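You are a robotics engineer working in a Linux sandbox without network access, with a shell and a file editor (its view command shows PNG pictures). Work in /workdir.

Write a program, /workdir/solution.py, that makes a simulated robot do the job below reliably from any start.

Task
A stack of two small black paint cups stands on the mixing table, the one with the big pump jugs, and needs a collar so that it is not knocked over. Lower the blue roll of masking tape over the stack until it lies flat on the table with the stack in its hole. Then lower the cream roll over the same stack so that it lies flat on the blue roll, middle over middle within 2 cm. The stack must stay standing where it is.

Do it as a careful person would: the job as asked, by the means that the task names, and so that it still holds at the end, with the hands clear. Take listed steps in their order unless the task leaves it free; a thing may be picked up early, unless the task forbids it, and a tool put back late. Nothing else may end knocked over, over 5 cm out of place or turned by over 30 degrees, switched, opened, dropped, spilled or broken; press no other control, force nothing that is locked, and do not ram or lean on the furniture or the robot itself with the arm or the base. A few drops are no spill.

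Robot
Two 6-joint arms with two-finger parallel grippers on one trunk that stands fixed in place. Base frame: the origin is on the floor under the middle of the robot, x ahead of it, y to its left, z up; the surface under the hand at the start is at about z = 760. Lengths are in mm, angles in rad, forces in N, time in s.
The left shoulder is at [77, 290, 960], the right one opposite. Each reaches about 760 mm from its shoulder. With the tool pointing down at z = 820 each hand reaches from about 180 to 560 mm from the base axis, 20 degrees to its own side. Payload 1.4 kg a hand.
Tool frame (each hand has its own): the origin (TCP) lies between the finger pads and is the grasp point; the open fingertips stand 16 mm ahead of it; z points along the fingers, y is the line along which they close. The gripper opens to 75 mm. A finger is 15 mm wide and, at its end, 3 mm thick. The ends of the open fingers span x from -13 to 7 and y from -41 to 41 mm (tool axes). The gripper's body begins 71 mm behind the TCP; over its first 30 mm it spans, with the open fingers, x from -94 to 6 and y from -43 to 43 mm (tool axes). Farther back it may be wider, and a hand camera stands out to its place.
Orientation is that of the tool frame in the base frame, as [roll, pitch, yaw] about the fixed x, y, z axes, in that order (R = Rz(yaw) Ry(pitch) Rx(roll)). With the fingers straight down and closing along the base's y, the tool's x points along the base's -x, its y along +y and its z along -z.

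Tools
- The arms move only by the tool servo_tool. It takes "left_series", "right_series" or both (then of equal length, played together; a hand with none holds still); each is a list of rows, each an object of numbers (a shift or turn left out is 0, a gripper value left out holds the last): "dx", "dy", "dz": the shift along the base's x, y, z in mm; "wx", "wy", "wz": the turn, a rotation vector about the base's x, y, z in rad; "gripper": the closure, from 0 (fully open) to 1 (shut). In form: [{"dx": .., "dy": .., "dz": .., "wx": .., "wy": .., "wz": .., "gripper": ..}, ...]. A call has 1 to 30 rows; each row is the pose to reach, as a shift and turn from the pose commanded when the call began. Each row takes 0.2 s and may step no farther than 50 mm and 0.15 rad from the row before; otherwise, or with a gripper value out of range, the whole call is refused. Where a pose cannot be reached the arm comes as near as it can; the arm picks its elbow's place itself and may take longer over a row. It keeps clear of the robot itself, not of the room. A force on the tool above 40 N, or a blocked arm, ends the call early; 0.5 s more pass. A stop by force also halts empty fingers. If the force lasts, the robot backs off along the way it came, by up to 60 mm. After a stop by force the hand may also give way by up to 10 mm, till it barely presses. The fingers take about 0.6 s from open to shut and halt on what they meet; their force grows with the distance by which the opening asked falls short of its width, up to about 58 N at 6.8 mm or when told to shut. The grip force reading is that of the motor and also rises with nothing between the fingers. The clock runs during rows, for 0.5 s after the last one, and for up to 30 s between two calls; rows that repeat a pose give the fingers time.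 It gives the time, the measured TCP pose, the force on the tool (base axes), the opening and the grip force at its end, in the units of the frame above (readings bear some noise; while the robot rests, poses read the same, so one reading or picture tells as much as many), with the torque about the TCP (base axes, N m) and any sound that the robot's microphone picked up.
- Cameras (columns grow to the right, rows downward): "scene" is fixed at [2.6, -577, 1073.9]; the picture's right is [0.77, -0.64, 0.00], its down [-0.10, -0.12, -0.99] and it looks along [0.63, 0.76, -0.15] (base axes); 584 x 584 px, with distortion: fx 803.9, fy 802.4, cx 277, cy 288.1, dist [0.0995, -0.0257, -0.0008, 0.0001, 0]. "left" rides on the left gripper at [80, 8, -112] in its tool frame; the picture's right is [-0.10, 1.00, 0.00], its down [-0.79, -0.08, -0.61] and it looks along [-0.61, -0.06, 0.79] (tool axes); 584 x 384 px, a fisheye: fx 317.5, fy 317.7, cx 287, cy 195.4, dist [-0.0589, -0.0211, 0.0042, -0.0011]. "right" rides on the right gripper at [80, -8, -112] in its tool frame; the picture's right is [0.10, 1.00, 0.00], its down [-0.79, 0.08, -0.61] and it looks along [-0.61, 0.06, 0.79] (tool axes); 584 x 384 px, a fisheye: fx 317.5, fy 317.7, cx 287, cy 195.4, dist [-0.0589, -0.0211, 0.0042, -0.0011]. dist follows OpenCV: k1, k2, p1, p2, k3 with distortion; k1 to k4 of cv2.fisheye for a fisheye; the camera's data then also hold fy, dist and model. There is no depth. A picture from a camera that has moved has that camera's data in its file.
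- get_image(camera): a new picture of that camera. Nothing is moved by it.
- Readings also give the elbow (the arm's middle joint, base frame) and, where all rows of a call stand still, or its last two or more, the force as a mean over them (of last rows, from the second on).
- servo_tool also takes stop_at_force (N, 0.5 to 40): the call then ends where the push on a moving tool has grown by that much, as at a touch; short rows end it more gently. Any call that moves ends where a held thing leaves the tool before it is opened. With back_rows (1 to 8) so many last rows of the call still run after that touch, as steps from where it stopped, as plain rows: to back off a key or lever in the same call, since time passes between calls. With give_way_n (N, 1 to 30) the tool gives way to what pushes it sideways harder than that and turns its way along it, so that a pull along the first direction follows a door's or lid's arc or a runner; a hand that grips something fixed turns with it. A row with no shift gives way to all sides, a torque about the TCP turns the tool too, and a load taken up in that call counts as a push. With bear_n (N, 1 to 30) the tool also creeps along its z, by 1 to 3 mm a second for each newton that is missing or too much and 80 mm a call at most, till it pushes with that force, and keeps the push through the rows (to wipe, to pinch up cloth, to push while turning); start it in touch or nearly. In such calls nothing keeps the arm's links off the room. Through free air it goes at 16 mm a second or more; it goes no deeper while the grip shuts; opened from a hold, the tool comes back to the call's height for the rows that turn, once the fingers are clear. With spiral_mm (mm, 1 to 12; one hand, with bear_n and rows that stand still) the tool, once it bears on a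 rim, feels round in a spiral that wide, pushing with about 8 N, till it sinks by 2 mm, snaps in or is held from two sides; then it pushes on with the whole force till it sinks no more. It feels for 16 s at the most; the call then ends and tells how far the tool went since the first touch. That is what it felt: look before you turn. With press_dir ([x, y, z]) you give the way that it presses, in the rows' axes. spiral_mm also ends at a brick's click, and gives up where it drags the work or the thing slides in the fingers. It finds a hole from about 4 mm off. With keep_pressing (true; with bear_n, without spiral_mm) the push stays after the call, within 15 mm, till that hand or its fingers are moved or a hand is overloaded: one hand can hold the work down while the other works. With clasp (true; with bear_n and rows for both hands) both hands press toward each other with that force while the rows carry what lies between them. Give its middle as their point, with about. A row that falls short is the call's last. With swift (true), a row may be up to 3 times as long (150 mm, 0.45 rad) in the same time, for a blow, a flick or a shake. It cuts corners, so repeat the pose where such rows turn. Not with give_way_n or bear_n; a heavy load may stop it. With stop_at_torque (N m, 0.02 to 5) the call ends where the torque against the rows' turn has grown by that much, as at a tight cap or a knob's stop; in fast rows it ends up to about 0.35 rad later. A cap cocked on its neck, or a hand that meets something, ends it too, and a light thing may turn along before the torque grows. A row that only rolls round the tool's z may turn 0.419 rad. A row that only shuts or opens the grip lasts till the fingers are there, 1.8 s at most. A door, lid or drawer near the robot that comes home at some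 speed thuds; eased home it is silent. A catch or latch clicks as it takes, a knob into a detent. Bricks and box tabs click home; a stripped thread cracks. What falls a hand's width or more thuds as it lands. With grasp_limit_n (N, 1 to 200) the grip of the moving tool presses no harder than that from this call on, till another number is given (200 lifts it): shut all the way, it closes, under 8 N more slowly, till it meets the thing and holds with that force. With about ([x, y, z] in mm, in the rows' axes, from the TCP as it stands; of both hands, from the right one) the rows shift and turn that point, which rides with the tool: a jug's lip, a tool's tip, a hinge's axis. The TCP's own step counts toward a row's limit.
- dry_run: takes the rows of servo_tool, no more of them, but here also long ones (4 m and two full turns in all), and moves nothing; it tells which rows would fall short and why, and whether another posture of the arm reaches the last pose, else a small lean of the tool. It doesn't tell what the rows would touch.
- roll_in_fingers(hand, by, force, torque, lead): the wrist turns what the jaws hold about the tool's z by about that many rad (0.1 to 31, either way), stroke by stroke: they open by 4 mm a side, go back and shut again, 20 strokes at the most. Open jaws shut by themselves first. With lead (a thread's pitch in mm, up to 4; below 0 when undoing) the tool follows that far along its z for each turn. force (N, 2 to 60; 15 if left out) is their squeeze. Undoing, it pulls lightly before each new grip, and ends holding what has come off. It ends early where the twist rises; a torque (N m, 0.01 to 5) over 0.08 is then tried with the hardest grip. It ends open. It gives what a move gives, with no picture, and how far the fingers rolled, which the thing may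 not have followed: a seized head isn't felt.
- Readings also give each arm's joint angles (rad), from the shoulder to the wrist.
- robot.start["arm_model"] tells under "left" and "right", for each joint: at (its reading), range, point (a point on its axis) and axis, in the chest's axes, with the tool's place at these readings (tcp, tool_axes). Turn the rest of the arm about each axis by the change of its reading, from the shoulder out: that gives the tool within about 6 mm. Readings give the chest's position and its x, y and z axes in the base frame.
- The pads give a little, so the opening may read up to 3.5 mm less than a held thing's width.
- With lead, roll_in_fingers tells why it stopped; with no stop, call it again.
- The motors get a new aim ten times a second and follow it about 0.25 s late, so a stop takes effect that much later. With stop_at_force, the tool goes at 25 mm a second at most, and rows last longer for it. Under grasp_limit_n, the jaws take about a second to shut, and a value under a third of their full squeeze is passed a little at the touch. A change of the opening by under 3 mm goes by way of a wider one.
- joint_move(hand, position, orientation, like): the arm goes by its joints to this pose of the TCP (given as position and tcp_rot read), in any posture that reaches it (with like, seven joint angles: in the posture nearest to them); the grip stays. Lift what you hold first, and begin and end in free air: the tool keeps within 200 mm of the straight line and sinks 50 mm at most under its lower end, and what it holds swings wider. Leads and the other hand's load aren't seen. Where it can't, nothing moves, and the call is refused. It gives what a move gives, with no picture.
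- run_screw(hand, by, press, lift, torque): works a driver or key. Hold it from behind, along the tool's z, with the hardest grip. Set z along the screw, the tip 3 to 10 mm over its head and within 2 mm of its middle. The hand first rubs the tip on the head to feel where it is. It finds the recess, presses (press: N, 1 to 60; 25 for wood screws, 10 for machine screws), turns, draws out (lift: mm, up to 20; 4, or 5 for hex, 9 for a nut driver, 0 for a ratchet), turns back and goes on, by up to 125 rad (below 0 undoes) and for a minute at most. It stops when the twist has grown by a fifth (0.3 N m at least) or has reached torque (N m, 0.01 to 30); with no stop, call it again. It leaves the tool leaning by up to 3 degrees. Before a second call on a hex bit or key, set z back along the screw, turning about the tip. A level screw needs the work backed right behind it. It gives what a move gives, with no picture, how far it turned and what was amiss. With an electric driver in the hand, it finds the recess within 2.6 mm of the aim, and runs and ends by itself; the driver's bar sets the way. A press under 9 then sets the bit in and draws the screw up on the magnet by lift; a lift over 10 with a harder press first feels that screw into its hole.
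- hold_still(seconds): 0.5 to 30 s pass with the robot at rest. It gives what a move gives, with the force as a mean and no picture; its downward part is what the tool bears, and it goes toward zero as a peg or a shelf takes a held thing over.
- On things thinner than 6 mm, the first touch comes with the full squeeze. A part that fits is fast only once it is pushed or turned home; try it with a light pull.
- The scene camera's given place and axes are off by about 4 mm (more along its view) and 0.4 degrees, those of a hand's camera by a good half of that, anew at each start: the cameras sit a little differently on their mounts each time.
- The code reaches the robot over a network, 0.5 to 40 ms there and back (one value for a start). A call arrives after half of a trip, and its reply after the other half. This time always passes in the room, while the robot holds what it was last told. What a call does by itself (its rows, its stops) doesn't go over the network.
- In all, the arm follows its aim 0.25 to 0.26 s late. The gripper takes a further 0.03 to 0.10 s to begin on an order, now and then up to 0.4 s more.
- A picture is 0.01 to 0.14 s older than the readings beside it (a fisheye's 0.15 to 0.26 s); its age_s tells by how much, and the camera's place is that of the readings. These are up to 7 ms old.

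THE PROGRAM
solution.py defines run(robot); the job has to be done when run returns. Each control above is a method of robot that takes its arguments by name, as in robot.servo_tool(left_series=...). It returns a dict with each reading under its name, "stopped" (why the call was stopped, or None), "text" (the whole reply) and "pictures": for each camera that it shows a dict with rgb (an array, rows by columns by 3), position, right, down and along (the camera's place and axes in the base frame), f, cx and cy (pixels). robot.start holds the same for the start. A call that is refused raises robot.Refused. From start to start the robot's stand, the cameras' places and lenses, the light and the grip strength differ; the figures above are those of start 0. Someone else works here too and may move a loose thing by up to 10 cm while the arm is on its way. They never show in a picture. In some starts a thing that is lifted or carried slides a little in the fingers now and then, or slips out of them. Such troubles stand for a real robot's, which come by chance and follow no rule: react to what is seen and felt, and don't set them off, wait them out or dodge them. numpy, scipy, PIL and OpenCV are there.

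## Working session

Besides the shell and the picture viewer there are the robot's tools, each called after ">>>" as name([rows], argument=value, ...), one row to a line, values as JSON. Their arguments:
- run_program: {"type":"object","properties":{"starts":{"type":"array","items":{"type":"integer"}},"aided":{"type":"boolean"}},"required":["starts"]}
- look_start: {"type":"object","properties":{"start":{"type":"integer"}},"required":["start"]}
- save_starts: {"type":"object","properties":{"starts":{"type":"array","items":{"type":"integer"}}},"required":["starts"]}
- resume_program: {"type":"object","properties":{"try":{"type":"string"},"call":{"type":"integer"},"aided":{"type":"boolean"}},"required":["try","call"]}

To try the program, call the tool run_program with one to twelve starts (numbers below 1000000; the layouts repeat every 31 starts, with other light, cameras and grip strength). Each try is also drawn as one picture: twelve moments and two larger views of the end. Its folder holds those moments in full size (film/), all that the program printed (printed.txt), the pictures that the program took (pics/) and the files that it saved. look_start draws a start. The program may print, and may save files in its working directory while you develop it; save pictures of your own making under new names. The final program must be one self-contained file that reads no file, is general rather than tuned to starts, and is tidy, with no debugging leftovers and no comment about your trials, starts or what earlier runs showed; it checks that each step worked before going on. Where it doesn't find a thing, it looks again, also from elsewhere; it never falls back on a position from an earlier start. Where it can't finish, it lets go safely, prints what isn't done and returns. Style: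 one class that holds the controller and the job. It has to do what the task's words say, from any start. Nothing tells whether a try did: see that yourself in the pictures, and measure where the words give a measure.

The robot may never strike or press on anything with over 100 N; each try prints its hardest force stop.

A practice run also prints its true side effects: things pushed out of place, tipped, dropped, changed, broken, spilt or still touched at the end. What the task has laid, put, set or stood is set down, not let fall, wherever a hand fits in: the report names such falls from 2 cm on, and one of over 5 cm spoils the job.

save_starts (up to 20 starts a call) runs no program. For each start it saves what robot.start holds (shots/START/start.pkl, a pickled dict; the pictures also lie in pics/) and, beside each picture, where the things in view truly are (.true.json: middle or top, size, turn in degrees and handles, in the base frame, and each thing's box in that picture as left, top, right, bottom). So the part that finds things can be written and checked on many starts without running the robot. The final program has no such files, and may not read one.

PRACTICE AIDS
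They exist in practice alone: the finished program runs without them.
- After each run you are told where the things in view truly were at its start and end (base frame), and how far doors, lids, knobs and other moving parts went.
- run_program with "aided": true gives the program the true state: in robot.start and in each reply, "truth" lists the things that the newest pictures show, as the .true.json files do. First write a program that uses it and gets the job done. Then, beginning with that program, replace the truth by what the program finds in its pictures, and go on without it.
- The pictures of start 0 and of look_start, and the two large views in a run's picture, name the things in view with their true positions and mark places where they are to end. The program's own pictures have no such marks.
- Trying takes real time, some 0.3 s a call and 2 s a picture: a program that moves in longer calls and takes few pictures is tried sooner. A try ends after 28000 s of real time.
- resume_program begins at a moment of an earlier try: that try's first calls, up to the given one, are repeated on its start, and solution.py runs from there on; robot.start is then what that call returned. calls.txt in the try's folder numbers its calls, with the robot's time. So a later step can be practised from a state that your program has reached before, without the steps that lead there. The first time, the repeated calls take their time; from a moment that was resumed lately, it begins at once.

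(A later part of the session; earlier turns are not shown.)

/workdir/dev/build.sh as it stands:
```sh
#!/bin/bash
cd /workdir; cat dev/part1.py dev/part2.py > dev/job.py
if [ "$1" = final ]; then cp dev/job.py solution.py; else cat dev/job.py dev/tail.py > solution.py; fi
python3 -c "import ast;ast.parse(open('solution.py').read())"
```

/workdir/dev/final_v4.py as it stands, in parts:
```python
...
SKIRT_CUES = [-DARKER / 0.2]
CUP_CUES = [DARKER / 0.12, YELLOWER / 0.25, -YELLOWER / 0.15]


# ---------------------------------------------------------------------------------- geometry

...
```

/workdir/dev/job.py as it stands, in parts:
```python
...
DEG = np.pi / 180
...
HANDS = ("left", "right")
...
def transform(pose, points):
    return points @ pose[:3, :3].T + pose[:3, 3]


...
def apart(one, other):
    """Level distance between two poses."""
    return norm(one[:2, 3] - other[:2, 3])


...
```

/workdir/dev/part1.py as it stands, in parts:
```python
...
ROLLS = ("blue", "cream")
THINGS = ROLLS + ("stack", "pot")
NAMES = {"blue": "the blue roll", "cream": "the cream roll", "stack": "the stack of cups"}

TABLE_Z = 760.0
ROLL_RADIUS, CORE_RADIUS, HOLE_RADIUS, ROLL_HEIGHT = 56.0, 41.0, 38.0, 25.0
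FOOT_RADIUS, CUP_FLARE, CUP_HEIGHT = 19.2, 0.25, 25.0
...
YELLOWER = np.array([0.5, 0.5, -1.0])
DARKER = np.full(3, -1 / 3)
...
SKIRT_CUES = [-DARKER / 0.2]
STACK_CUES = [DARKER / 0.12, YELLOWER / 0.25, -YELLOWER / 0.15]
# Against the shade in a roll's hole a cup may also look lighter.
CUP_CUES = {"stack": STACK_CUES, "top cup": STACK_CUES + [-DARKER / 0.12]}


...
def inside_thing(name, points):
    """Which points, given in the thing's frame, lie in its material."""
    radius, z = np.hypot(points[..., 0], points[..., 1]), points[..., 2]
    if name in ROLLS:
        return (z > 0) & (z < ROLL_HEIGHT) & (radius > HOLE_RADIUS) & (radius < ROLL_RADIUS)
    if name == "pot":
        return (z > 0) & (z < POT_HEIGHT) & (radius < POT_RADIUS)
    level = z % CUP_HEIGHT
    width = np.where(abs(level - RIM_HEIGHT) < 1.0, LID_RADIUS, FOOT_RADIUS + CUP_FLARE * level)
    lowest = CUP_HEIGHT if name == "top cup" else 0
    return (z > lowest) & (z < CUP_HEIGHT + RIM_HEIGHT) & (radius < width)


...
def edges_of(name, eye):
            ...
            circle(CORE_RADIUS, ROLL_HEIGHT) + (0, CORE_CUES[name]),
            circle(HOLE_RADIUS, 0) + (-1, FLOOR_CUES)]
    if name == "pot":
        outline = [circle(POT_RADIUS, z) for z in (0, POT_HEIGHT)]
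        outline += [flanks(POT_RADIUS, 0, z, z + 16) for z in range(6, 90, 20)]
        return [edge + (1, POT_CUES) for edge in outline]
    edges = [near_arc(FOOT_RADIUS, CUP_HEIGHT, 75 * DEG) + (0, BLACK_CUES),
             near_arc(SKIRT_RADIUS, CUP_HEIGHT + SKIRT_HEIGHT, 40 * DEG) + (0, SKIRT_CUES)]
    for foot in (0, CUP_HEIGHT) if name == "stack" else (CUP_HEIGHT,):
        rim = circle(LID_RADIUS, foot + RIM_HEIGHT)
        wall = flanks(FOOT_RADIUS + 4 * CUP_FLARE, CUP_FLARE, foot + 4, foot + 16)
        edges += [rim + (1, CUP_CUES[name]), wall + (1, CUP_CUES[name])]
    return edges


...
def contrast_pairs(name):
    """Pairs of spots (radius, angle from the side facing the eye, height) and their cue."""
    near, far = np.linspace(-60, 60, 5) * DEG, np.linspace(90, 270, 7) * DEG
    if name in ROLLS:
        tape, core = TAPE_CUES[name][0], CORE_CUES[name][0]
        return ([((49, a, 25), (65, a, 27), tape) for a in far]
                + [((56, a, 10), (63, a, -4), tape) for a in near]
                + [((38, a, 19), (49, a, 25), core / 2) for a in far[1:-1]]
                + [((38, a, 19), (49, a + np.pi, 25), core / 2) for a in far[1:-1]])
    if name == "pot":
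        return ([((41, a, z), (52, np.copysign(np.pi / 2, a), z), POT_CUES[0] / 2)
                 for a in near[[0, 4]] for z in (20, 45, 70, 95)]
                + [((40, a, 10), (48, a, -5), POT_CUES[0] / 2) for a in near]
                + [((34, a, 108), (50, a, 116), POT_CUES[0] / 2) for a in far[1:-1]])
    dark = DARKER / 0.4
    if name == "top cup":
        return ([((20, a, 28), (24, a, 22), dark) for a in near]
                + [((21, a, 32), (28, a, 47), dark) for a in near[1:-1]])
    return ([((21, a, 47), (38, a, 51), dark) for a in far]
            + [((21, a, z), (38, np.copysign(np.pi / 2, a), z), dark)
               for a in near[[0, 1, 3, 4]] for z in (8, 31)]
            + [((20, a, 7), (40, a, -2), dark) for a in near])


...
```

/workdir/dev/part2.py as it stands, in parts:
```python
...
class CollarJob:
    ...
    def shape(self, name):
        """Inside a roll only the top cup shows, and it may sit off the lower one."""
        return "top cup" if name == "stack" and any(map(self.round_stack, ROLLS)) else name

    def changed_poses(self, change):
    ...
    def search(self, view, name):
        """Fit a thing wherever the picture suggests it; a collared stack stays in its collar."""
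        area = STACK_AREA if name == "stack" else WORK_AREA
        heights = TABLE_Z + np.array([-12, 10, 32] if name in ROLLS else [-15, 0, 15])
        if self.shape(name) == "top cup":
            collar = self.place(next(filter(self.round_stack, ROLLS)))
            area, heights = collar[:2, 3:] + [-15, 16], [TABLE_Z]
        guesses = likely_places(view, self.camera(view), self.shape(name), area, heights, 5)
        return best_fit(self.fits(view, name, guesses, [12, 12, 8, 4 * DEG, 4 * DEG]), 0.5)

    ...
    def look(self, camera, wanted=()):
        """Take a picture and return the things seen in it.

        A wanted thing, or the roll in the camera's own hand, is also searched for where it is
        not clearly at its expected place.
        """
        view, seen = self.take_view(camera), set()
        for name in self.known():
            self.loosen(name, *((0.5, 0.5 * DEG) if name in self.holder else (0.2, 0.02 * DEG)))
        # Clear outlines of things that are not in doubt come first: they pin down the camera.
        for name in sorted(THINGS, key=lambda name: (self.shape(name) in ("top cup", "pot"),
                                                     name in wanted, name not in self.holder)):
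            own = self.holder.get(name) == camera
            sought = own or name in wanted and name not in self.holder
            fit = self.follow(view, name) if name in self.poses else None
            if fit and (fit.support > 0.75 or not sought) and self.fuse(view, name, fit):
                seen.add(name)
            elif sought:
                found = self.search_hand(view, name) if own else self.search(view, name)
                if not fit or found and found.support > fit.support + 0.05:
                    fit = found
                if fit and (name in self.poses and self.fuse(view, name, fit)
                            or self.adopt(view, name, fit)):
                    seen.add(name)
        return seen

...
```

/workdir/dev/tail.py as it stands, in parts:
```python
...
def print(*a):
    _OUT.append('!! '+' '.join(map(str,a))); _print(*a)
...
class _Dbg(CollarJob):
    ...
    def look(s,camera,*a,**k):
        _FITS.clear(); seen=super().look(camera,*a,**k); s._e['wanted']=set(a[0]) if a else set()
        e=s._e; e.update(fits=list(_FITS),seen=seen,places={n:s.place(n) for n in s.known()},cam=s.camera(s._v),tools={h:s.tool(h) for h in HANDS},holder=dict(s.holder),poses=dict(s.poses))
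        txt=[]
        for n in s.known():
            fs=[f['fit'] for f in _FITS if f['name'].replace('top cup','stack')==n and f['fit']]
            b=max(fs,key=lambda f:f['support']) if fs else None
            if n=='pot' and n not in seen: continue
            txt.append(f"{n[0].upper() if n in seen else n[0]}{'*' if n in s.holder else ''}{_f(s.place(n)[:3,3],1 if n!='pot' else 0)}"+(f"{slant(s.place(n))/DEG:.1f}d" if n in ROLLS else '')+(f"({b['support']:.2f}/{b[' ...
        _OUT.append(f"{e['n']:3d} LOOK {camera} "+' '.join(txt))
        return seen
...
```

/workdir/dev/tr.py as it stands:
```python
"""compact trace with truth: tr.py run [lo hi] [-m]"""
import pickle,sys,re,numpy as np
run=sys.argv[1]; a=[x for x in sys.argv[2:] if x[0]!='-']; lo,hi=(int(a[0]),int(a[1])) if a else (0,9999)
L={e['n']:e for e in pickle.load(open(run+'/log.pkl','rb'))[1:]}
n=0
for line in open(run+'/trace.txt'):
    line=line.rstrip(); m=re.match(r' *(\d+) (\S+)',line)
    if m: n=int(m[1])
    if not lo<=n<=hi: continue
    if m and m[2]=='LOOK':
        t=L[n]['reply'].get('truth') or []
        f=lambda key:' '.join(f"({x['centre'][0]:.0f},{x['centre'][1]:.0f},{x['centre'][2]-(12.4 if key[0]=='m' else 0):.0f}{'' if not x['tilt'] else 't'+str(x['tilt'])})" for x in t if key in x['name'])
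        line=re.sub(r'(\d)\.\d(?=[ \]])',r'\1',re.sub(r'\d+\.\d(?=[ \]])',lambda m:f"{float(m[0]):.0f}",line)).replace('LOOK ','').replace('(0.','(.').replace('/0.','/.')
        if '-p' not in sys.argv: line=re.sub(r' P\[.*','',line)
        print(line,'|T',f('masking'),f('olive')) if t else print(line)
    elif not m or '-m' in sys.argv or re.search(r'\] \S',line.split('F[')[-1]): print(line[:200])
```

```bash
cd /workdir && python3 - <<'EOF'
def rep(a,b):
    global s
    assert s.count(a)==1,a
    s=s.replace(a,b)
s=open('dev/part1.py').read()
rep('''STACK_CUES = [DARKER / 0.12, YELLOWER / 0.25, -YELLOWER / 0.15]
# Against the shade in a roll's hole a cup may also look lighter.
CUP_CUES = {"stack": STACK_CUES, "top cup": STACK_CUES + [-DARKER / 0.12]}
''','''CUP_CUES = [DARKER / 0.12, YELLOWER / 0.25, -YELLOWER / 0.15]
# Against the shade in the hole of both rolls the top cup may also look lighter.
SUNK_CUP_CUES = CUP_CUES + [-DARKER / 0.12]
''')
rep('''    for foot in (0, CUP_HEIGHT) if name == "stack"''','''    cues = SUNK_CUP_CUES if name == "sunk cup" else CUP_CUES
    for foot in (0, CUP_HEIGHT) if name == "stack"''')
rep("edges += [rim + (1, CUP_CUES[name]), wall + (1, CUP_CUES[name])]","edges += [rim + (1, cues), wall + (1, cues)]")
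rep('''lowest = CUP_HEIGHT if name == "top cup" else 0''','''lowest = CUP_HEIGHT if name in COLLARED else 0''')
rep('''    if name == "top cup":
        return ([((20''','''    if name in COLLARED:
        return ([((20''')
rep('''THINGS = ROLLS + ("stack", "pot")
''','''THINGS = ROLLS + ("stack", "pot")
# What shows of the stack inside one roll and inside both.
COLLARED = ("top cup", "sunk cup")
''')
open('dev/part1.py','w').write(s)
s=open('dev/part2.py').read()
rep('''        return "top cup" if name == "stack" and any(map(self.round_stack, ROLLS)) else name
''','''        collars = sum(map(self.round_stack, ROLLS))
        return COLLARED[collars - 1] if name == "stack" and collars else name
''')
rep('''if self.shape(name) == "top cup":''','''if self.shape(name) in COLLARED:''')
rep('''self.shape(name) in ("top cup", "pot"),''','''self.shape(name) in (*COLLARED, "pot"),''')
open('dev/part2.py','w').write(s)
s=open('dev/tail.py').read()
rep(""".replace('top cup','stack')""",""".replace('top cup','stack').replace('sunk cup','stack')""")
open('dev/tail.py','w').write(s)
EOF
dev/build.sh; grep -n "top cup\|sunk cup\|COLLARED" dev/job.py; awk 'length>100' dev/job.py
```

```text
27:COLLARED = ("top cup", "sunk cup")
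68:# Jaws spring wide as they leave a hold; this tilt keeps the inner finger off the top cup then.
91:# Against the shade in the hole of both rolls the top cup may also look lighter.
151:    lowest = CUP_HEIGHT if name in COLLARED else 0
264:    cues = SUNK_CUP_CUES if name == "sunk cup" else CUP_CUES
386:    if name in COLLARED:
515:        """Inside a roll only the top cup shows, and it may sit off the lower one."""
517:        return COLLARED[collars - 1] if name == "stack" and collars else name
615:        if self.shape(name) in COLLARED:
639:        for name in sorted(THINGS, key=lambda name: (self.shape(name) in (*COLLARED, "pot"),
972:        """Lean the fingers away from the top cup, about the roll's edge under them."""
```

>>> run_program(starts=[10085,5643,103,105,11,23,29,106], aided=true)

```text
start 10085: the program ran to its end; ended at 175 s after 102 calls; force stops 0; side effects: none; picture: runs/026_start10085/film.png
truly, at the start (base frame, mm): masking tape middle [540.0, -60.0, 788.0], turned -90.0 degrees; mixing table top [615.0, -581.0, 760.0], turned -90.0 degrees; masking tape middle [570.0, 60.0, 788.0], turned -90.0 degrees; cup lid middle [390.0, -150.0, 809.0], turned -90.0 degrees; small cup of olive paint middle [390.0, -150.0, 796.0], turned -90.0 degrees; cup lid middle [390.0, -150.0, 784.0], turned -90.0 degrees; small cup of olive paint middle [390.0, -150.0, 771.0], turned -90.0 degrees; wide brush middle [533.0, -214.0, 873.0], turned -2.0 degrees; round brush middle [583.0, -187.0, 872.0], turned -122.0 degrees; flat brush middle [581.0, -244.0, 872.0], turned 119.0 degrees; small canvas middle [570.0, 0.0, 768.0], turned 0.0 degrees; brush pot middle [565.0, -215.0, 815.0], turned -90.0 degrees; stir stick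 middle [485.0, -440.0, 761.0], turned -88.0 degrees; mixing cup of coral paint middle [550.0, -410.0, 775.0], turned 67.0 degrees; mixing cup of blue paint middle [610.0, -330.0, 775.0], turned -12.0 degrees; portion cup middle [710.0, 70.0, 775.0], turned 139.0 degrees
truly, at the end (base frame, mm): masking tape middle [385.0, -157.0, 772.0], turned -97.0 degrees; mixing table top [615.0, -581.0, 760.0], turned -90.0 degrees; masking tape middle [390.0, -153.0, 797.0], turned -128.0 degrees; cup lid middle [392.0, -149.0, 809.0], turned -89.0 degrees; small cup of olive paint middle [392.0, -149.0, 796.0], turned -89.0 degrees; wide brush middle [533.0, -214.0, 873.0], turned -2.0 degrees; stir stick middle [485.0, -440.0, 761.0], turned -88.0 degrees; flat brush middle [581.0, -244.0, 872.0], turned 119.0 degrees; round brush middle [583.0, -187.0, 872.0], turned -122.0 degrees; mixing cup of coral paint middle [550.0, -410.0, 775.0], turned 67.0 degrees; brush pot middle [565.0, -215.0, 815.0], turned -90.0 degrees; mixing cup of blue paint middle [610.0, -330.0, 775.0], turned -12.0 degrees; mixing cup of white paint middle [545.0, -570.0, 775.0], turned 179.0 degrees; mixing cup of yellow paint middle [605.0, -490.0, 775.0], turned -26.0 degrees; cup lid middle [674.0, 428.0, 822.0], turned 4.0 degrees; cup of black paint middle [674.0, 428.0, 806.0], turned 4.0 degrees
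Done: both rolls lie flat round the stack.

start 5643: the program ran to its end; ended at 167 s after 109 calls; force stops 0; side effects: none; picture: runs/026_start5643/film.png
truly, at the start (base frame, mm): masking tape middle [540.0, -60.0, 788.0], turned -90.0 degrees; mixing table top [615.0, -581.0, 760.0], turned -90.0 degrees; masking tape middle [570.0, 60.0, 788.0], turned -90.0 degrees; cup lid middle [390.0, -150.0, 809.0], turned -90.0 degrees; small cup of olive paint middle [390.0, -150.0, 796.0], turned -90.0 degrees; cup lid middle [390.0, -150.0, 784.0], turned -90.0 degrees; small cup of olive paint middle [390.0, -150.0, 771.0], turned -90.0 degrees; wide brush middle [533.0, -214.0, 873.0], turned -2.0 degrees; round brush middle [583.0, -187.0, 872.0], turned -122.0 degrees; flat brush middle [581.0, -244.0, 872.0], turned 119.0 degrees; brush pot middle [565.0, -215.0, 815.0], turned -90.0 degrees; small canvas middle [570.0, 0.0, 768.0], turned 0.0 degrees; stir stick middle [485.0, -440.0, 761.0], turned -88.0 degrees; mixing cup of blue paint middle [610.0, -330.0, 775.0], turned -12.0 degrees; mixing cup of coral paint middle [550.0, -410.0, 775.0], turned 67.0 degrees
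truly, at the end (base frame, mm): masking tape middle [387.0, -142.0, 772.0], turned -99.0 degrees; mixing table top [615.0, -581.0, 760.0], turned -90.0 degrees; masking tape middle [384.0, -151.0, 797.0], turned -129.0 degrees; cup lid middle [390.0, -150.0, 809.0], turned -90.0 degrees; small cup of olive paint middle [390.0, -150.0, 796.0], turned -90.0 degrees; wide brush middle [533.0, -214.0, 873.0], turned -2.0 degrees; stir stick middle [485.0, -440.0, 761.0], turned -88.0 degrees; flat brush middle [581.0, -244.0, 872.0], turned 119.0 degrees; round brush middle [583.0, -187.0, 872.0], turned -122.0 degrees; mixing cup of coral paint middle [550.0, -410.0, 775.0], turned 67.0 degrees; brush pot middle [565.0, -215.0, 815.0], turned -90.0 degrees; mixing cup of blue paint middle [610.0, -330.0, 775.0], turned -12.0 degrees; mixing cup of white paint middle [545.0, -570.0, 775.0], turned 179.0 degrees; mixing cup of yellow paint middle [605.0, -490.0, 775.0], turned -26.0 degrees; cup lid middle [674.0, 428.0, 822.0], turned 4.0 degrees; cup of black paint middle [674.0, 428.0, 806.0], turned 4.0 degrees
Done: both rolls lie flat round the stack.

start 103: the program ran to its end; ended at 167 s after 104 calls; force stops 0; side effects: none; picture: runs/026_start103/film.png
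truly, at the start (base frame, mm): masking tape middle [540.0, -60.0, 788.0], turned -90.0 degrees; mixing table top [615.0, -581.0, 760.0], turned -90.0 degrees; masking tape middle [570.0, 60.0, 788.0], turned -90.0 degrees; cup lid middle [390.0, -150.0, 809.0], turned -90.0 degrees; small cup of olive paint middle [390.0, -150.0, 796.0], turned -90.0 degrees; cup lid middle [390.0, -150.0, 784.0], turned -90.0 degrees; wide brush middle [533.0, -214.0, 873.0], turned -2.0 degrees; small cup of olive paint middle [390.0, -150.0, 771.0], turned -90.0 degrees; flat brush middle [581.0, -244.0, 872.0], turned 119.0 degrees; round brush middle [583.0, -187.0, 872.0], turned -122.0 degrees; brush pot middle [565.0, -215.0, 815.0], turned -90.0 degrees; stir stick middle [485.0, -440.0, 761.0], turned -88.0 degrees; small canvas middle [570.0, 0.0, 768.0], turned 0.0 degrees; mixing cup of coral paint middle [550.0, -410.0, 775.0], turned 67.0 degrees; mixing cup of blue paint middle [610.0, -330.0, 775.0], turned -12.0 degrees; cup lid middle [705.0, -265.0, 791.0], turned -111.0 degrees
truly, at the end (base frame, mm): masking tape middle [385.0, -156.0, 772.0], turned -97.0 degrees; mixing table top [615.0, -581.0, 760.0], turned -90.0 degrees; masking tape middle [387.0, -156.0, 797.0], turned -114.0 degrees; cup lid middle [390.0, -150.0, 809.0], turned -90.0 degrees; small cup of olive paint middle [390.0, -150.0, 796.0], turned -90.0 degrees; wide brush middle [533.0, -214.0, 873.0], turned -2.0 degrees; small cup of olive paint middle [390.0, -150.0, 771.0], turned -90.0 degrees; stir stick middle [485.0, -440.0, 761.0], turned -88.0 degrees; flat brush middle [581.0, -244.0, 872.0], turned 119.0 degrees; round brush middle [583.0, -187.0, 872.0], turned -122.0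 degrees; mixing cup of coral paint middle [550.0, -410.0, 775.0], turned 67.0 degrees; brush pot middle [565.0, -215.0, 815.0], turned -90.0 degrees; mixing cup of blue paint middle [610.0, -330.0, 775.0], turned -12.0 degrees; mixing cup of white paint middle [545.0, -570.0, 775.0], turned 179.0 degrees; mixing cup of yellow paint middle [605.0, -490.0, 775.0], turned -26.0 degrees; cup lid middle [674.0, 428.0, 822.0], turned 4.0 degrees
Done: both rolls lie flat round the stack.

start 105: the program ran to its end; ended at 169 s after 105 calls; force stops 0; side effects: none; picture: runs/026_start105/film.png
truly, at the start (base frame, mm): masking tape middle [590.0, -10.0, 788.0], turned -90.0 degrees; mixing table top [665.0, -531.0, 760.0], turned -90.0 degrees; masking tape middle [620.0, 110.0, 788.0], turned -90.0 degrees; cup lid middle [440.0, -100.0, 809.0], turned -90.0 degrees; small cup of olive paint middle [440.0, -100.0, 796.0], turned -90.0 degrees; cup lid middle [440.0, -100.0, 784.0], turned -90.0 degrees; small cup of olive paint middle [440.0, -100.0, 771.0], turned -90.0 degrees; wide brush middle [583.0, -164.0, 873.0], turned -2.0 degrees; round brush middle [633.0, -137.0, 872.0], turned -122.0 degrees; flat brush middle [631.0, -194.0, 872.0], turned 119.0 degrees; brush pot middle [615.0, -165.0, 815.0], turned -90.0 degrees; small canvas middle [620.0, 50.0, 768.0], turned 0.0 degrees; stir stick middle [535.0, -390.0, 761.0], turned -88.0 degrees; mixing cup of coral paint middle [600.0, -360.0, 775.0], turned 67.0 degrees; mixing cup of blue paint middle [660.0, -280.0, 775.0], turned -12.0 degrees
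truly, at the end (base frame, mm): masking tape middle [438.0, -91.0, 772.0], turned -98.0 degrees; mixing table top [665.0, -531.0, 760.0], turned -90.0 degrees; masking tape middle [437.0, -101.0, 797.0], turned -108.0 degrees; cup lid middle [440.0, -100.0, 809.0], turned -90.0 degrees; small cup of olive paint middle [440.0, -100.0, 796.0], turned -90.0 degrees; stir stick middle [535.0, -390.0, 761.0], turned -88.0 degrees; wide brush middle [583.0, -164.0, 873.0], turned -2.0 degrees; mixing cup of coral paint middle [600.0, -360.0, 775.0], turned 67.0 degrees; flat brush middle [631.0, -194.0, 872.0], turned 119.0 degrees; brush pot middle [615.0, -165.0, 815.0], turned -90.0 degrees; round brush middle [633.0, -137.0, 872.0], turned -122.0 degrees; mixing cup of white paint middle [595.0, -520.0, 775.0], turned 179.0 degrees; mixing cup of blue paint middle [660.0, -280.0, 775.0], turned -12.0 degrees; mixing cup of yellow paint middle [655.0, -440.0, 775.0], turned -26.0 degrees
Done: both rolls lie flat round the stack.

start 11: the program ran to its end; ended at 156 s after 104 calls; force stops 0; side effects: none; picture: runs/026_start11/film.png
truly, at the start (base frame, mm): masking tape middle [540.0, -10.0, 788.0], turned -90.0 degrees; mixing table top [615.0, -531.0, 760.0], turned -90.0 degrees; masking tape middle [570.0, 110.0, 788.0], turned -90.0 degrees; cup lid middle [390.0, -100.0, 809.0], turned -90.0 degrees; small cup of olive paint middle [390.0, -100.0, 796.0], turned -90.0 degrees; cup lid middle [390.0, -100.0, 784.0], turned -90.0 degrees; small cup of olive paint middle [390.0, -100.0, 771.0], turned -90.0 degrees; wide brush middle [533.0, -164.0, 873.0], turned -2.0 degrees; round brush middle [583.0, -137.0, 872.0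], turned -122.0 degrees; flat brush middle [581.0, -194.0, 872.0], turned 119.0 degrees; brush pot middle [565.0, -165.0, 815.0], turned -90.0 degrees; small canvas middle [570.0, 50.0, 768.0], turned 0.0 degrees; stir stick middle [485.0, -390.0, 761.0], turned -88.0 degrees; mixing cup of coral paint middle [550.0, -360.0, 775.0], turned 67.0 degrees; mixing cup of blue paint middle [610.0, -280.0, 775.0], turned -12.0 degrees; portion cup middle [710.0, 120.0, 775.0], turned 139.0 degrees
truly, at the end (base frame, mm): masking tape middle [384.0, -105.0, 772.0], turned -92.0 degrees; mixing table top [615.0, -531.0, 760.0], turned -90.0 degrees; masking tape middle [387.0, -105.0, 797.0], turned -115.0 degrees; stir stick middle [485.0, -390.0, 761.0], turned -88.0 degrees; cup lid middle [390.0, -100.0, 809.0], turned -90.0 degrees; wide brush middle [533.0, -164.0, 873.0], turned -2.0 degrees; small cup of olive paint middle [390.0, -100.0, 796.0], turned -90.0 degrees; flat brush middle [581.0, -194.0, 872.0], turned 119.0 degrees; mixing cup of coral paint middle [550.0, -360.0, 775.0], turned 67.0 degrees; round brush middle [583.0, -137.0, 872.0], turned -122.0 degrees; brush pot middle [565.0, -165.0, 815.0], turned -90.0 degrees; mixing cup of white paint middle [545.0, -520.0, 775.0], turned 179.0 degrees; mixing cup of blue paint middle [610.0, -280.0, 775.0], turned -12.0 degrees; mixing cup of yellow paint middle [605.0, -440.0, 775.0], turned -26.0 degrees; water cup middle [550.0, -625.0, 803.0], turned -90.0 degrees
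Done: both rolls lie flat round the stack.

start 23: the program ran to its end; ended at 197 s after 128 calls; force stops 0; side effects: none; picture: runs/026_start23/film.png
truly, at the start (base frame, mm): masking tape middle [540.0, -10.0, 788.0], turned -90.0 degrees; mixing table top [615.0, -531.0, 760.0], turned -90.0 degrees; masking tape middle [570.0, 110.0, 788.0], turned -90.0 degrees; cup lid middle [390.0, -100.0, 809.0], turned -90.0 degrees; small cup of olive paint middle [390.0, -100.0, 796.0], turned -90.0 degrees; cup lid middle [390.0, -100.0, 784.0], turned -90.0 degrees; small cup of olive paint middle [390.0, -100.0, 771.0], turned -90.0 degrees; wide brush middle [533.0, -164.0, 873.0], turned -2.0 degrees; round brush middle [583.0, -137.0, 872.0], turned -122.0 degrees; flat brush middle [581.0, -194.0, 872.0], turned 119.0 degrees; brush pot middle [565.0, -165.0, 815.0], turned -90.0 degrees; small canvas middle [570.0, 50.0, 768.0], turned 0.0 degrees; stir stick middle [485.0, -390.0, 761.0], turned -88.0 degrees; mixing cup of coral paint middle [550.0, -360.0, 775.0], turned 67.0 degrees; mixing cup of blue paint middle [610.0, -280.0, 775.0], turned -12.0 degrees
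truly, at the end (base frame, mm): masking tape middle [383.0, -107.0, 772.0], turned -97.0 degrees; mixing table top [615.0, -531.0, 760.0], turned -90.0 degrees; masking tape middle [387.0, -106.0, 797.0], turned -142.0 degrees; cup lid middle [389.0, -101.0, 809.0], turned -90.0 degrees; stir stick middle [485.0, -390.0, 761.0], turned -88.0 degrees; small cup of olive paint middle [389.0, -101.0, 796.0], turned -90.0 degrees; wide brush middle [533.0, -164.0, 873.0], turned -2.0 degrees; mixing cup of coral paint middle [550.0, -360.0, 775.0], turned 67.0 degrees; flat brush middle [581.0, -194.0, 872.0], turned 119.0 degrees; round brush middle [583.0, -137.0, 872.0], turned -122.0 degrees; brush pot middle [565.0, -165.0, 815.0], turned -90.0 degrees; mixing cup of white paint middle [545.0, -520.0, 775.0], turned 179.0 degrees; mixing cup of blue paint middle [610.0, -280.0, 775.0], turned -12.0 degrees; mixing cup of yellow paint middle [605.0, -440.0, 775.0], turned -26.0 degrees; water cup middle [550.0, -625.0, 803.0], turned -90.0 degrees
Done: both rolls lie flat round the stack.

start 29: the program ran to its end; ended at 199 s after 127 calls; force stops 0; side effects: none; picture: runs/026_start29/film.png
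truly, at the start (base frame, mm): masking tape middle [540.0, -10.0, 788.0], turned -90.0 degrees; mixing table top [615.0, -531.0, 760.0], turned -90.0 degrees; masking tape middle [570.0, 110.0, 788.0], turned -90.0 degrees; cup lid middle [390.0, -100.0, 809.0], turned -90.0 degrees; small cup of olive paint middle [390.0, -100.0, 796.0], turned -90.0 degrees; cup lid middle [390.0, -100.0, 784.0], turned -90.0 degrees; small cup of olive paint middle [390.0, -100.0, 771.0], turned -90.0 degrees; wide brush middle [533.0, -164.0, 873.0], turned -2.0 degrees; round brush middle [583.0, -137.0, 872.0], turned -122.0 degrees; flat brush middle [581.0, -194.0, 872.0], turned 119.0 degrees; small canvas middle [570.0, 50.0, 768.0], turned 0.0 degrees; brush pot middle [565.0, -165.0, 815.0], turned -90.0 degrees; stir stick middle [485.0, -390.0, 761.0], turned -88.0 degrees
truly, at the end (base frame, mm): masking tape middle [386.0, -106.0, 772.0], turned -98.0 degrees; mixing table top [615.0, -531.0, 760.0], turned -90.0 degrees; masking tape middle [390.0, -103.0, 797.0], turned -120.0 degrees; stir stick middle [485.0, -390.0, 761.0], turned -88.0 degrees; cup lid middle [392.0, -99.0, 809.0], turned -89.0 degrees; wide brush middle [533.0, -164.0, 873.0], turned -2.0 degrees; small cup of olive paint middle [392.0, -99.0, 796.0], turned -89.0 degrees; mixing cup of coral paint middle [550.0, -360.0, 775.0], turned 67.0 degrees; flat brush middle [581.0, -194.0, 872.0], turned 119.0 degrees; round brush middle [583.0, -137.0, 872.0], turned -122.0 degrees; brush pot middle [565.0, -165.0, 815.0], turned -90.0 degrees; mixing cup of white paint middle [545.0, -520.0, 775.0], turned 179.0 degrees; mixing cup of blue paint middle [610.0, -280.0, 775.0], turned -12.0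 degrees; mixing cup of yellow paint middle [605.0, -440.0, 775.0], turned -26.0 degrees; water cup middle [550.0, -625.0, 803.0], turned -90.0 degrees
Done: both rolls lie flat round the stack.

start 106: the program ran to its end; ended at 200 s after 125 calls; force stops 0; side effects: none; picture: runs/026_start106/film.png
truly, at the start (base frame, mm): masking tape middle [540.0, -60.0, 788.0], turned -90.0 degrees; mixing table top [615.0, -581.0, 760.0], turned -90.0 degrees; masking tape middle [570.0, 60.0, 788.0], turned -90.0 degrees; cup lid middle [390.0, -150.0, 809.0], turned -90.0 degrees; small cup of olive paint middle [390.0, -150.0, 796.0], turned -90.0 degrees; cup lid middle [390.0, -150.0, 784.0], turned -90.0 degrees; small cup of olive paint middle [390.0, -150.0, 771.0], turned -90.0 degrees; wide brush middle [533.0, -214.0, 873.0], turned -2.0 degrees; round brush middle [583.0, -187.0, 872.0], turned -122.0 degrees; flat brush middle [581.0, -244.0, 872.0], turned 119.0 degrees; brush pot middle [565.0, -215.0, 815.0], turned -90.0 degrees; small canvas middle [570.0, 0.0, 768.0], turned 0.0 degrees; stir stick middle [485.0, -440.0, 761.0], turned -88.0 degrees; mixing cup of blue paint middle [610.0, -330.0, 775.0], turned -12.0 degrees; mixing cup of coral paint middle [550.0, -410.0, 775.0], turned 67.0 degrees; portion cup middle [710.0, 70.0, 775.0], turned 139.0 degrees
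truly, at the end (base frame, mm): masking tape middle [385.0, -157.0, 772.0], turned -109.0 degrees; mixing table top [615.0, -581.0, 760.0], turned -90.0 degrees; masking tape middle [390.0, -155.0, 797.0], turned -126.0 degrees; cup lid middle [390.0, -150.0, 809.0], turned -90.0 degrees; small cup of olive paint middle [390.0, -150.0, 796.0], turned -90.0 degrees; wide brush middle [533.0, -214.0, 873.0], turned -2.0 degrees; stir stick middle [485.0, -440.0, 761.0], turned -88.0 degrees; flat brush middle [581.0, -244.0, 872.0], turned 119.0 degrees; round brush middle [583.0, -187.0, 872.0], turned -122.0 degrees; mixing cup of coral paint middle [550.0, -410.0, 775.0], turned 67.0 degrees; brush pot middle [565.0, -215.0, 815.0], turned -90.0 degrees; mixing cup of blue paint middle [610.0, -330.0, 775.0], turned -12.0 degrees; mixing cup of white paint middle [545.0, -570.0, 775.0], turned 179.0 degrees; mixing cup of yellow paint middle [605.0, -490.0, 775.0], turned -26.0 degrees; cup lid middle [674.0, 428.0, 822.0], turned 4.0 degrees; cup of black paint middle [674.0, 428.0, 806.0], turned 4.0 degrees
Done: both rolls lie flat round the stack.
```

```bash
cd /workdir && cat > dev/t26.py <<'EOF'
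"""grips that held against grips that were lost"""
import sys; sys.path.insert(0,'dev')
import pickle
from job import *
ok=[]
for run in sys.argv[1:]:
    L=[e for e in pickle.load(open(run+'/log.pkl','rb'))[1:] if 'reply' in e]; held={}; lastlook=None
    for e in L:
        r=e['reply']
        if e['kind']=='get_image':
            if 'tools' in e: lastlook=e
            continue
        for h in HANDS:
            rows=e['kw'].get(h+'_series')
            if not rows: continue
            g=rows[-1].get('gripper')
            if g==1 and 10<r[h+'_grip_width']<28:
                T=lastlook['tools'][h]; roll=min(ROLLS,key=lambda n:apart(lastlook['places'][n],T)); P=transform(inv(lastlook['places'][roll]),T[:3,3]); lean=np.arccos(-T[2,2])
                depth=25-(P[2]-16*np.cos(lean)-7*np.sin(lean))
                held[h]=(r['t'],roll,r[h+'_grip_width'],r[h+'_gripper_force'],depth,lean/DEG,np.array(r[h+'_position']))
            elif h in held and g is not None: ok.append(held.pop(h)[2:6])
            elif h in held and (r[h+'_grip_width']<10 or 'left the tool' in str(r['stopped'])):
                t,roll,w,f,d,lean,p=held.pop(h); print(f"{run[5:]:15} {roll:5} {h:5} w {w} F {f} depth {d:.1f} lean {lean:.0f} lost after {r['t']-t:.1f}s moved {np.round(r[h+'_position']-p)}")
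ok=np.array(ok); print('held',len(ok),'w,F,depth,lean mean',ok.mean(0).round(1),'sd',ok.std(0).round(1),'min',ok.min(0).round(1))
EOF
python3 dev/t26.py runs/016_* runs/017_* runs/018_* runs/025_* runs/026_*; python3 dev/t19.py -c runs/026_* | cut -c1-150
```

```text
016_start7      blue  right w 17.9 F 53.6 depth 14.0 lean 31 lost after 1.9s moved [-7. -4. 34.]
016_start7      blue  right w 17.8 F 53.8 depth 14.0 lean 31 lost after 1.9s moved [-4. -3. 37.]
016_start8      blue  right w 18.4 F 55.7 depth 14.8 lean 32 lost after 7.9s moved [-92. -95.  57.]
017_start16     blue  left  w 18.2 F 54.5 depth 16.2 lean 31 lost after 1.9s moved [-6.  5. 30.]
017_start17     blue  left  w 16.2 F 59.9 depth 14.4 lean 31 lost after 3.2s moved [ 2. -1. 63.]
017_start17     blue  left  w 17.8 F 60.0 depth 17.6 lean 31 lost after 1.9s moved [-6.  5. 32.]
017_start18     blue  left  w 17.0 F 57.1 depth 14.1 lean 37 lost after 3.5s moved [ 2. -2. 71.]
017_start18     blue  right w 15.8 F 57.1 depth 14.9 lean 31 lost after 2.4s moved [-5. -3. 34.]
017_start18     blue  right w 18.0 F 57.2 depth 14.3 lean 32 lost after 2.0s moved [-3. -2. 36.]
018_start26     cream left  w 17.5 F 51.6 depth 14.4 lean 31 lost after 1.9s moved [-8.  5. 30.]
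026_start106    blue  left  w 16.4 F 55.0 depth 16.9 lean 37 lost after 2.6s moved [-3.  2. 42.]
026_start23     cream left  w 17.6 F 52.8 depth 15.4 lean 31 lost after 7.5s moved [-151. -118.   63.]
026_start29     cream left  w 17.1 F 53.9 depth 16.0 lean 31 lost after 2.4s moved [-5.  2. 43.]
held 78 w,F,depth,lean mean [17.5 54.4 15.3 32. ] sd [0.9 3.  1.4 2.6] min [15.5 46.  13.  17.7]
026_start10085 blue  left  lean 34 tcp over roll 23.0 off(ahead,fing) 4.2 7.6  nudged before 0 at release -0.0 -2.2
026_start10085 cream left  lean 25 tcp over roll 34.7 off(ahead,fing) 2.4 1.8  nudged before 2 at release 0.0 0.0
026_start103 blue  left  lean 34 tcp over roll 26.4 off(ahead,fing) 3.2 7.2  nudged before 0 at release 0.0 0.0
026_start103 cream left  lean 30 tcp over roll 22.2 off(ahead,fing) 3.1 6.0  nudged before 0 at release 0.0 0.0
026_start105 blue  right lean 32 tcp over roll 26.9 off(ahead,fing) 3.9 8.4  nudged before 0 at release 0.0 0.0
026_start105 cream left  lean 37 tcp over roll 25.9 off(ahead,fing) -1.3 2.9  nudged before 0 at release 0.0 0.0
026_start106 blue  left  lean 31 tcp over roll 26.6 off(ahead,fing) 4.1 7.5  nudged before 0 at release 0.0 0.0
026_start106 cream left  lean 31 tcp over roll 29.2 off(ahead,fing) 4.1 2.9  nudged before 0 at release 0.0 0.0
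026_start11  blue  left  lean 31 tcp over roll 24.2 off(ahead,fing) 1.5 7.7  nudged before 0 at release 0.0 0.0
026_start11  cream left  lean 31 tcp over roll 25.2 off(ahead,fing) 1.9 5.5  nudged before 0 at release 0.0 0.0
026_start23  blue  left  lean 31 tcp over roll 25.7 off(ahead,fing) 2.8 9.5  nudged before 0 at release 0.0 0.0
026_start23  cream right lean 25 tcp over roll 31.2 off(ahead,fing) -5.0 4.4  nudged before 1 at release 0.0 0.0
026_start29  blue  left  lean 31 tcp over roll 23.6 off(ahead,fing) 3.4 6.4  nudged before 2 at release 0.0 0.0
026_start29  cream left  lean 31 tcp over roll 23.9 off(ahead,fing) 2.3 1.9  nudged before 2 at release 0.0 0.0
026_start5643 blue  right lean 28 tcp over roll 32.7 off(ahead,fing) 1.9 8.3  nudged before 0 at release 0.0 0.0
026_start5643 cream left  lean 31 tcp over roll 29.0 off(ahead,fing) -2.7 5.5  nudged before 0 at release 0.0 0.0
```

View /workdir/runs/026_start23/film.png

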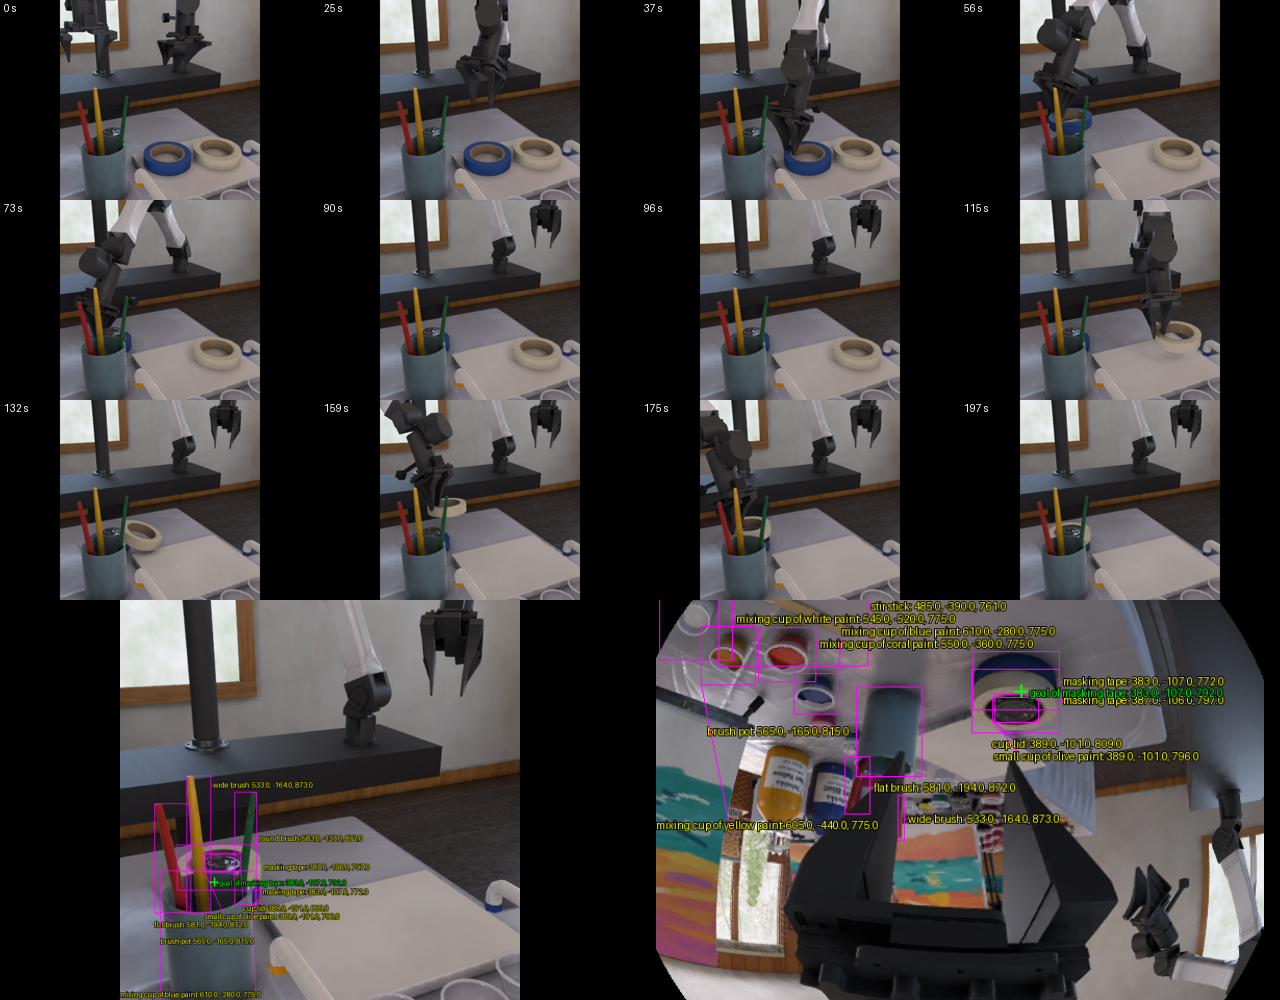

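```bash
cd /workdir && python3 dev/tr.py runs/026_start23 66 104 | cut -c1-200; echo; python3 dev/tr.py runs/026_start29 26 50 -m | cut -c1-200
```

```text
 67 left b[380 -105 760]0.2d C[566 113 776]0.3d(.75/.88) s[386 -98 760] |T (383,-107,760) (570,110,776) (390,-100,796) (390,-100,771)
 71 left b[380 -105 760]0.2d C*[563 116 842]2.5d(.90/.84) s[386 -98 760] |T (383,-107,760) (567,111,842t2) (390,-100,796) (390,-100,771)
LINEUP failed
 73 t121.0 l d[0.0 0.0 25.0] -> [401.5, -52.9, 861.8] w0.0 F[3 -3 1] stopped in row 1 (left hand): the held thing left the tool; the commanded pose is now the measured one
 76 left b[380 -105 760]0.2d(.56/.82) C[430 -34 797]19.7d(.91/.89) S[387 -98 760](.71/.73) |T (383,-107,760) (436,-36,794t20) (390,-100,796) (390,-100,771)
 79 scene b[380 -105 760]0.2d(.41/.24) C[430 -37 794]19.6d(.85/.99) S[387 -97 760](.66/.53) |T (383,-107,760) (436,-36,794t20) (390,-100,796) (390,-100,771)
 80 left B[380 -106 760]0.3d(.78/.64) C[429 -36 792]19.8d(.88/.99) S[386 -97 760](.80/.63) |T (383,-107,760) (436,-36,794t20) (390,-100,796) (390,-100,771)
 81 right B[380 -106 760]0.1d(.93/.78) C[431 -37 793]20.0d(.90/1.00) S[387 -98 760](.75/1.00) |T (383,-107,760) (436,-36,794t20) (390,-100,796) (390,-100,771)
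PLAN cream right side -1 head 35 lean 31 cost 1.5
 83 right B[380 -106 760]0.2d(.77/.57) C[431 -37 793]20.0d(.91/.88) s[387 -98 760](.44/.94) |T (383,-107,760) (436,-36,794t20) (390,-100,796) (390,-100,771)
 85 right b[380 -106 760]0.2d C[431 -37 793]19.9d(.92/.94) s[387 -98 760](1.00/.30) |T (383,-107,760) (436,-36,794t20) (390,-100,796) (390,-100,771)
 87 right b[380 -106 760]0.2d C[431 -37 793]19.9d(.92/.93) s[387 -98 760](1.00/.28) |T (383,-107,760) (436,-36,794t20) (390,-100,796) (390,-100,771)
 89 right b[380 -106 760]0.2d(.75/.19) C[431 -38 793]19.9d(.94/.89) s[387 -98 760](1.00/.35) |T (383,-107,760) (436,-36,794t20) (390,-100,796) (390,-100,771)
 91 right b[380 -106 760]0.2d(.78/.21) C[431 -38 793]19.9d(.94/.86) s[387 -98 760](.95/.41) |T (383,-107,760) (436,-36,794t20) (390,-100,796) (390,-100,771)
 95 right b[380 -106 760]0.2d(.80/.23) C*[428 -38 864]21.5d(.96/.80) s[387 -98 760](1.00/.30) |T (383,-107,760) (433,-36,864t21) (389,-101,796) (389,-101,771)
 97 right B[380 -105 760]0.2d(.90/.54) C*[332 -33 838]4.6d(.93/.79) S[386 -99 760](.73/.93) |T (383,-107,760) (334,-35,836t5) (389,-101,796) (389,-101,771)
 99 right B[380 -105 760]0.3d(.84/.47) C*[380 -102 846]0.7d(.88/.80) s[386 -99 760](.82/.25) |T (383,-107,760) (384,-103,845t1) (389,-101,796) (389,-101,771)
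100 left B[380 -105 760]0.4d(.95/.77) C*[381 -100 844]1.1d(.94/1.00) S[386 -99 760](.78/1.00) |T (383,-107,760) (384,-103,845t1) (389,-101,796) (389,-101,771)
101 scene B[380 -105 760]0.4d(.57/.39) c*[381 -100 844]1.1d(.50/1.00) s[386 -99 760](.38/.65) |T (383,-107,760) (384,-103,845t1) (389,-101,796) (389,-101,771)
LINEUP head 22 cost 3.0
103 right B[380 -105 760]0.4d(.89/.46) C*[387 -99 840]0.2d(.89/.81) s[386 -99 760](.68/.28) |T (383,-107,760) (389,-102,841t1) (389,-101,796) (389,-101,771)

 26 left B*[391 -105 841]0.3d(.79/.83) c[572 109 776]0.2d S[392 -103 759](.75/.63) |T (389,-102,841t1) (570,110,776) (390,-100,796) (390,-100,771)
 27 t54.7 l d[-0.9 1.3 -9.0] -> [346.6, -126.9, 854.8] w18.0 F[-1 1 0]
 28 left B*[391 -104 831]0.2d(.76/.83) c[572 109 776]0.2d s[392 -103 759](.80/.42) |T (389,-101,831t1) (570,110,776) (390,-100,796) (390,-100,771)
 29 t56.8 l d[-0.6 0.4 -9.0] -> [345.7, -126.3, 845.4] w18.0 F[-1 0 1]
 30 left B*[390 -103 822]0.2d(.80/.83) c[572 109 776]0.2d s[392 -103 759](.59/.19) |T (388,-100,821) (570,110,776) (390,-100,796) (390,-100,771)
 31 t59.0 l d[0.2 0.1 -9.0] -> [346.3, -127.5, 838.3] w18.0 F[0 -0 2]
 32 left B*[390 -104 815]0.2d(.81/.84) c[572 109 776]0.2d s[392 -103 759](.65/.23) |T (389,-101,814t1) (570,110,776) (390,-100,796) (390,-100,771)
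 33 t61.0 l d[-0.2 0.8 -9.0] -> [345.9, -127.0, 828.2] w18.0 F[0 0 1]
 34 left B*[390 -104 805]0.3d(.77/.83) c[572 109 776]0.2d s[392 -103 759](.95/.21) |T (388,-101,804t1) (570,110,776) (390,-100,796) (390,-100,771)
 35 t63.0 l d[0.1 0.4 -9.0] -> [346.0, -126.6, 819.2] w18.0 F[0 0 0]
 36 left B*[390 -103 796]0.3d(.77/.74) c[572 109 776]0.2d s[392 -103 759](.56/.27) |T (388,-101,795t1) (570,110,776) (390,-100,796) (390,-100,771)
 37 t66.2 l d[-1.0 -0.3 -9.0] -> [345.5, -126.5, 810.7] w18.0 F[-0 -0 1]
 38 left B*[389 -103 787]0.3d(.82/.74) c[572 109 776]0.2d s[392 -103 759](.78/.39) |T (388,-100,787t1) (570,110,776) (390,-100,796) (390,-100,771)
 39 t68.1 l d[-1.6 -0.6 -9.0] -> [344.3, -126.1, 801.2] w18.0 F[0 1 1]
 40 left B*[388 -102 776]0.1d(.74/.70) c[572 109 776]0.2d S[392 -103 760](.62/.56) |T (387,-100,777) (570,110,776) (390,-100,796) (390,-100,771)
 41 t71.3 l d[-0.8 -1.9 -9.0] -> [344.7, -127.7, 792.8] w18.0 F[-1 1 1]
 42 left B*[389 -104 768]0.1d(.85/.58) c[572 109 776]0.2d S[392 -103 760](.72/.72) |T (388,-101,769) (570,110,776) (391,-100,796) (390,-100,771)
 43 t73.2 l d[-1.3 -0.8 -9.0] -> [343.1, -129.5, 785.2] w18.0 F[0 2 1]
 44 left B*[386 -106 760]0.3d(.87/.61) c[572 109 776]0.2d S[392 -103 760](.69/.80) |T (386,-103,761t1) (570,110,776) (390,-100,771) (392,-99,796)
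 45 t75.0 l d[0.0 0.0 -3.0] -> [343.2, -129.5, 784.9] w18.0 F[-2 2 3]
 46 t76.2 l d[0.0 0.0 4.1] -> [343.3, -129.5, 785.2] w18.0 F[0 -0 1]
 47 t77.7 l d[-2.6 -1.2 1.2] -> [342.2, -134.1, 785.9] w18.0 F[2 -3 2]
 48 t79.4 l d[0.0 0.0 0.0] -> [342.0, -134.1, 785.8] w23.0 F[3 -3 0]
 49 t80.7 l d[0.0 0.0 25.0] -> [338.0, -128.4, 797.8] w23.0 F[0 -1 -2]
 50 t81.8 l d[2.8 -4.0 12.9] -> [340.9, -132.9, 811.3] w23.0 F[0 -1 -2]
```

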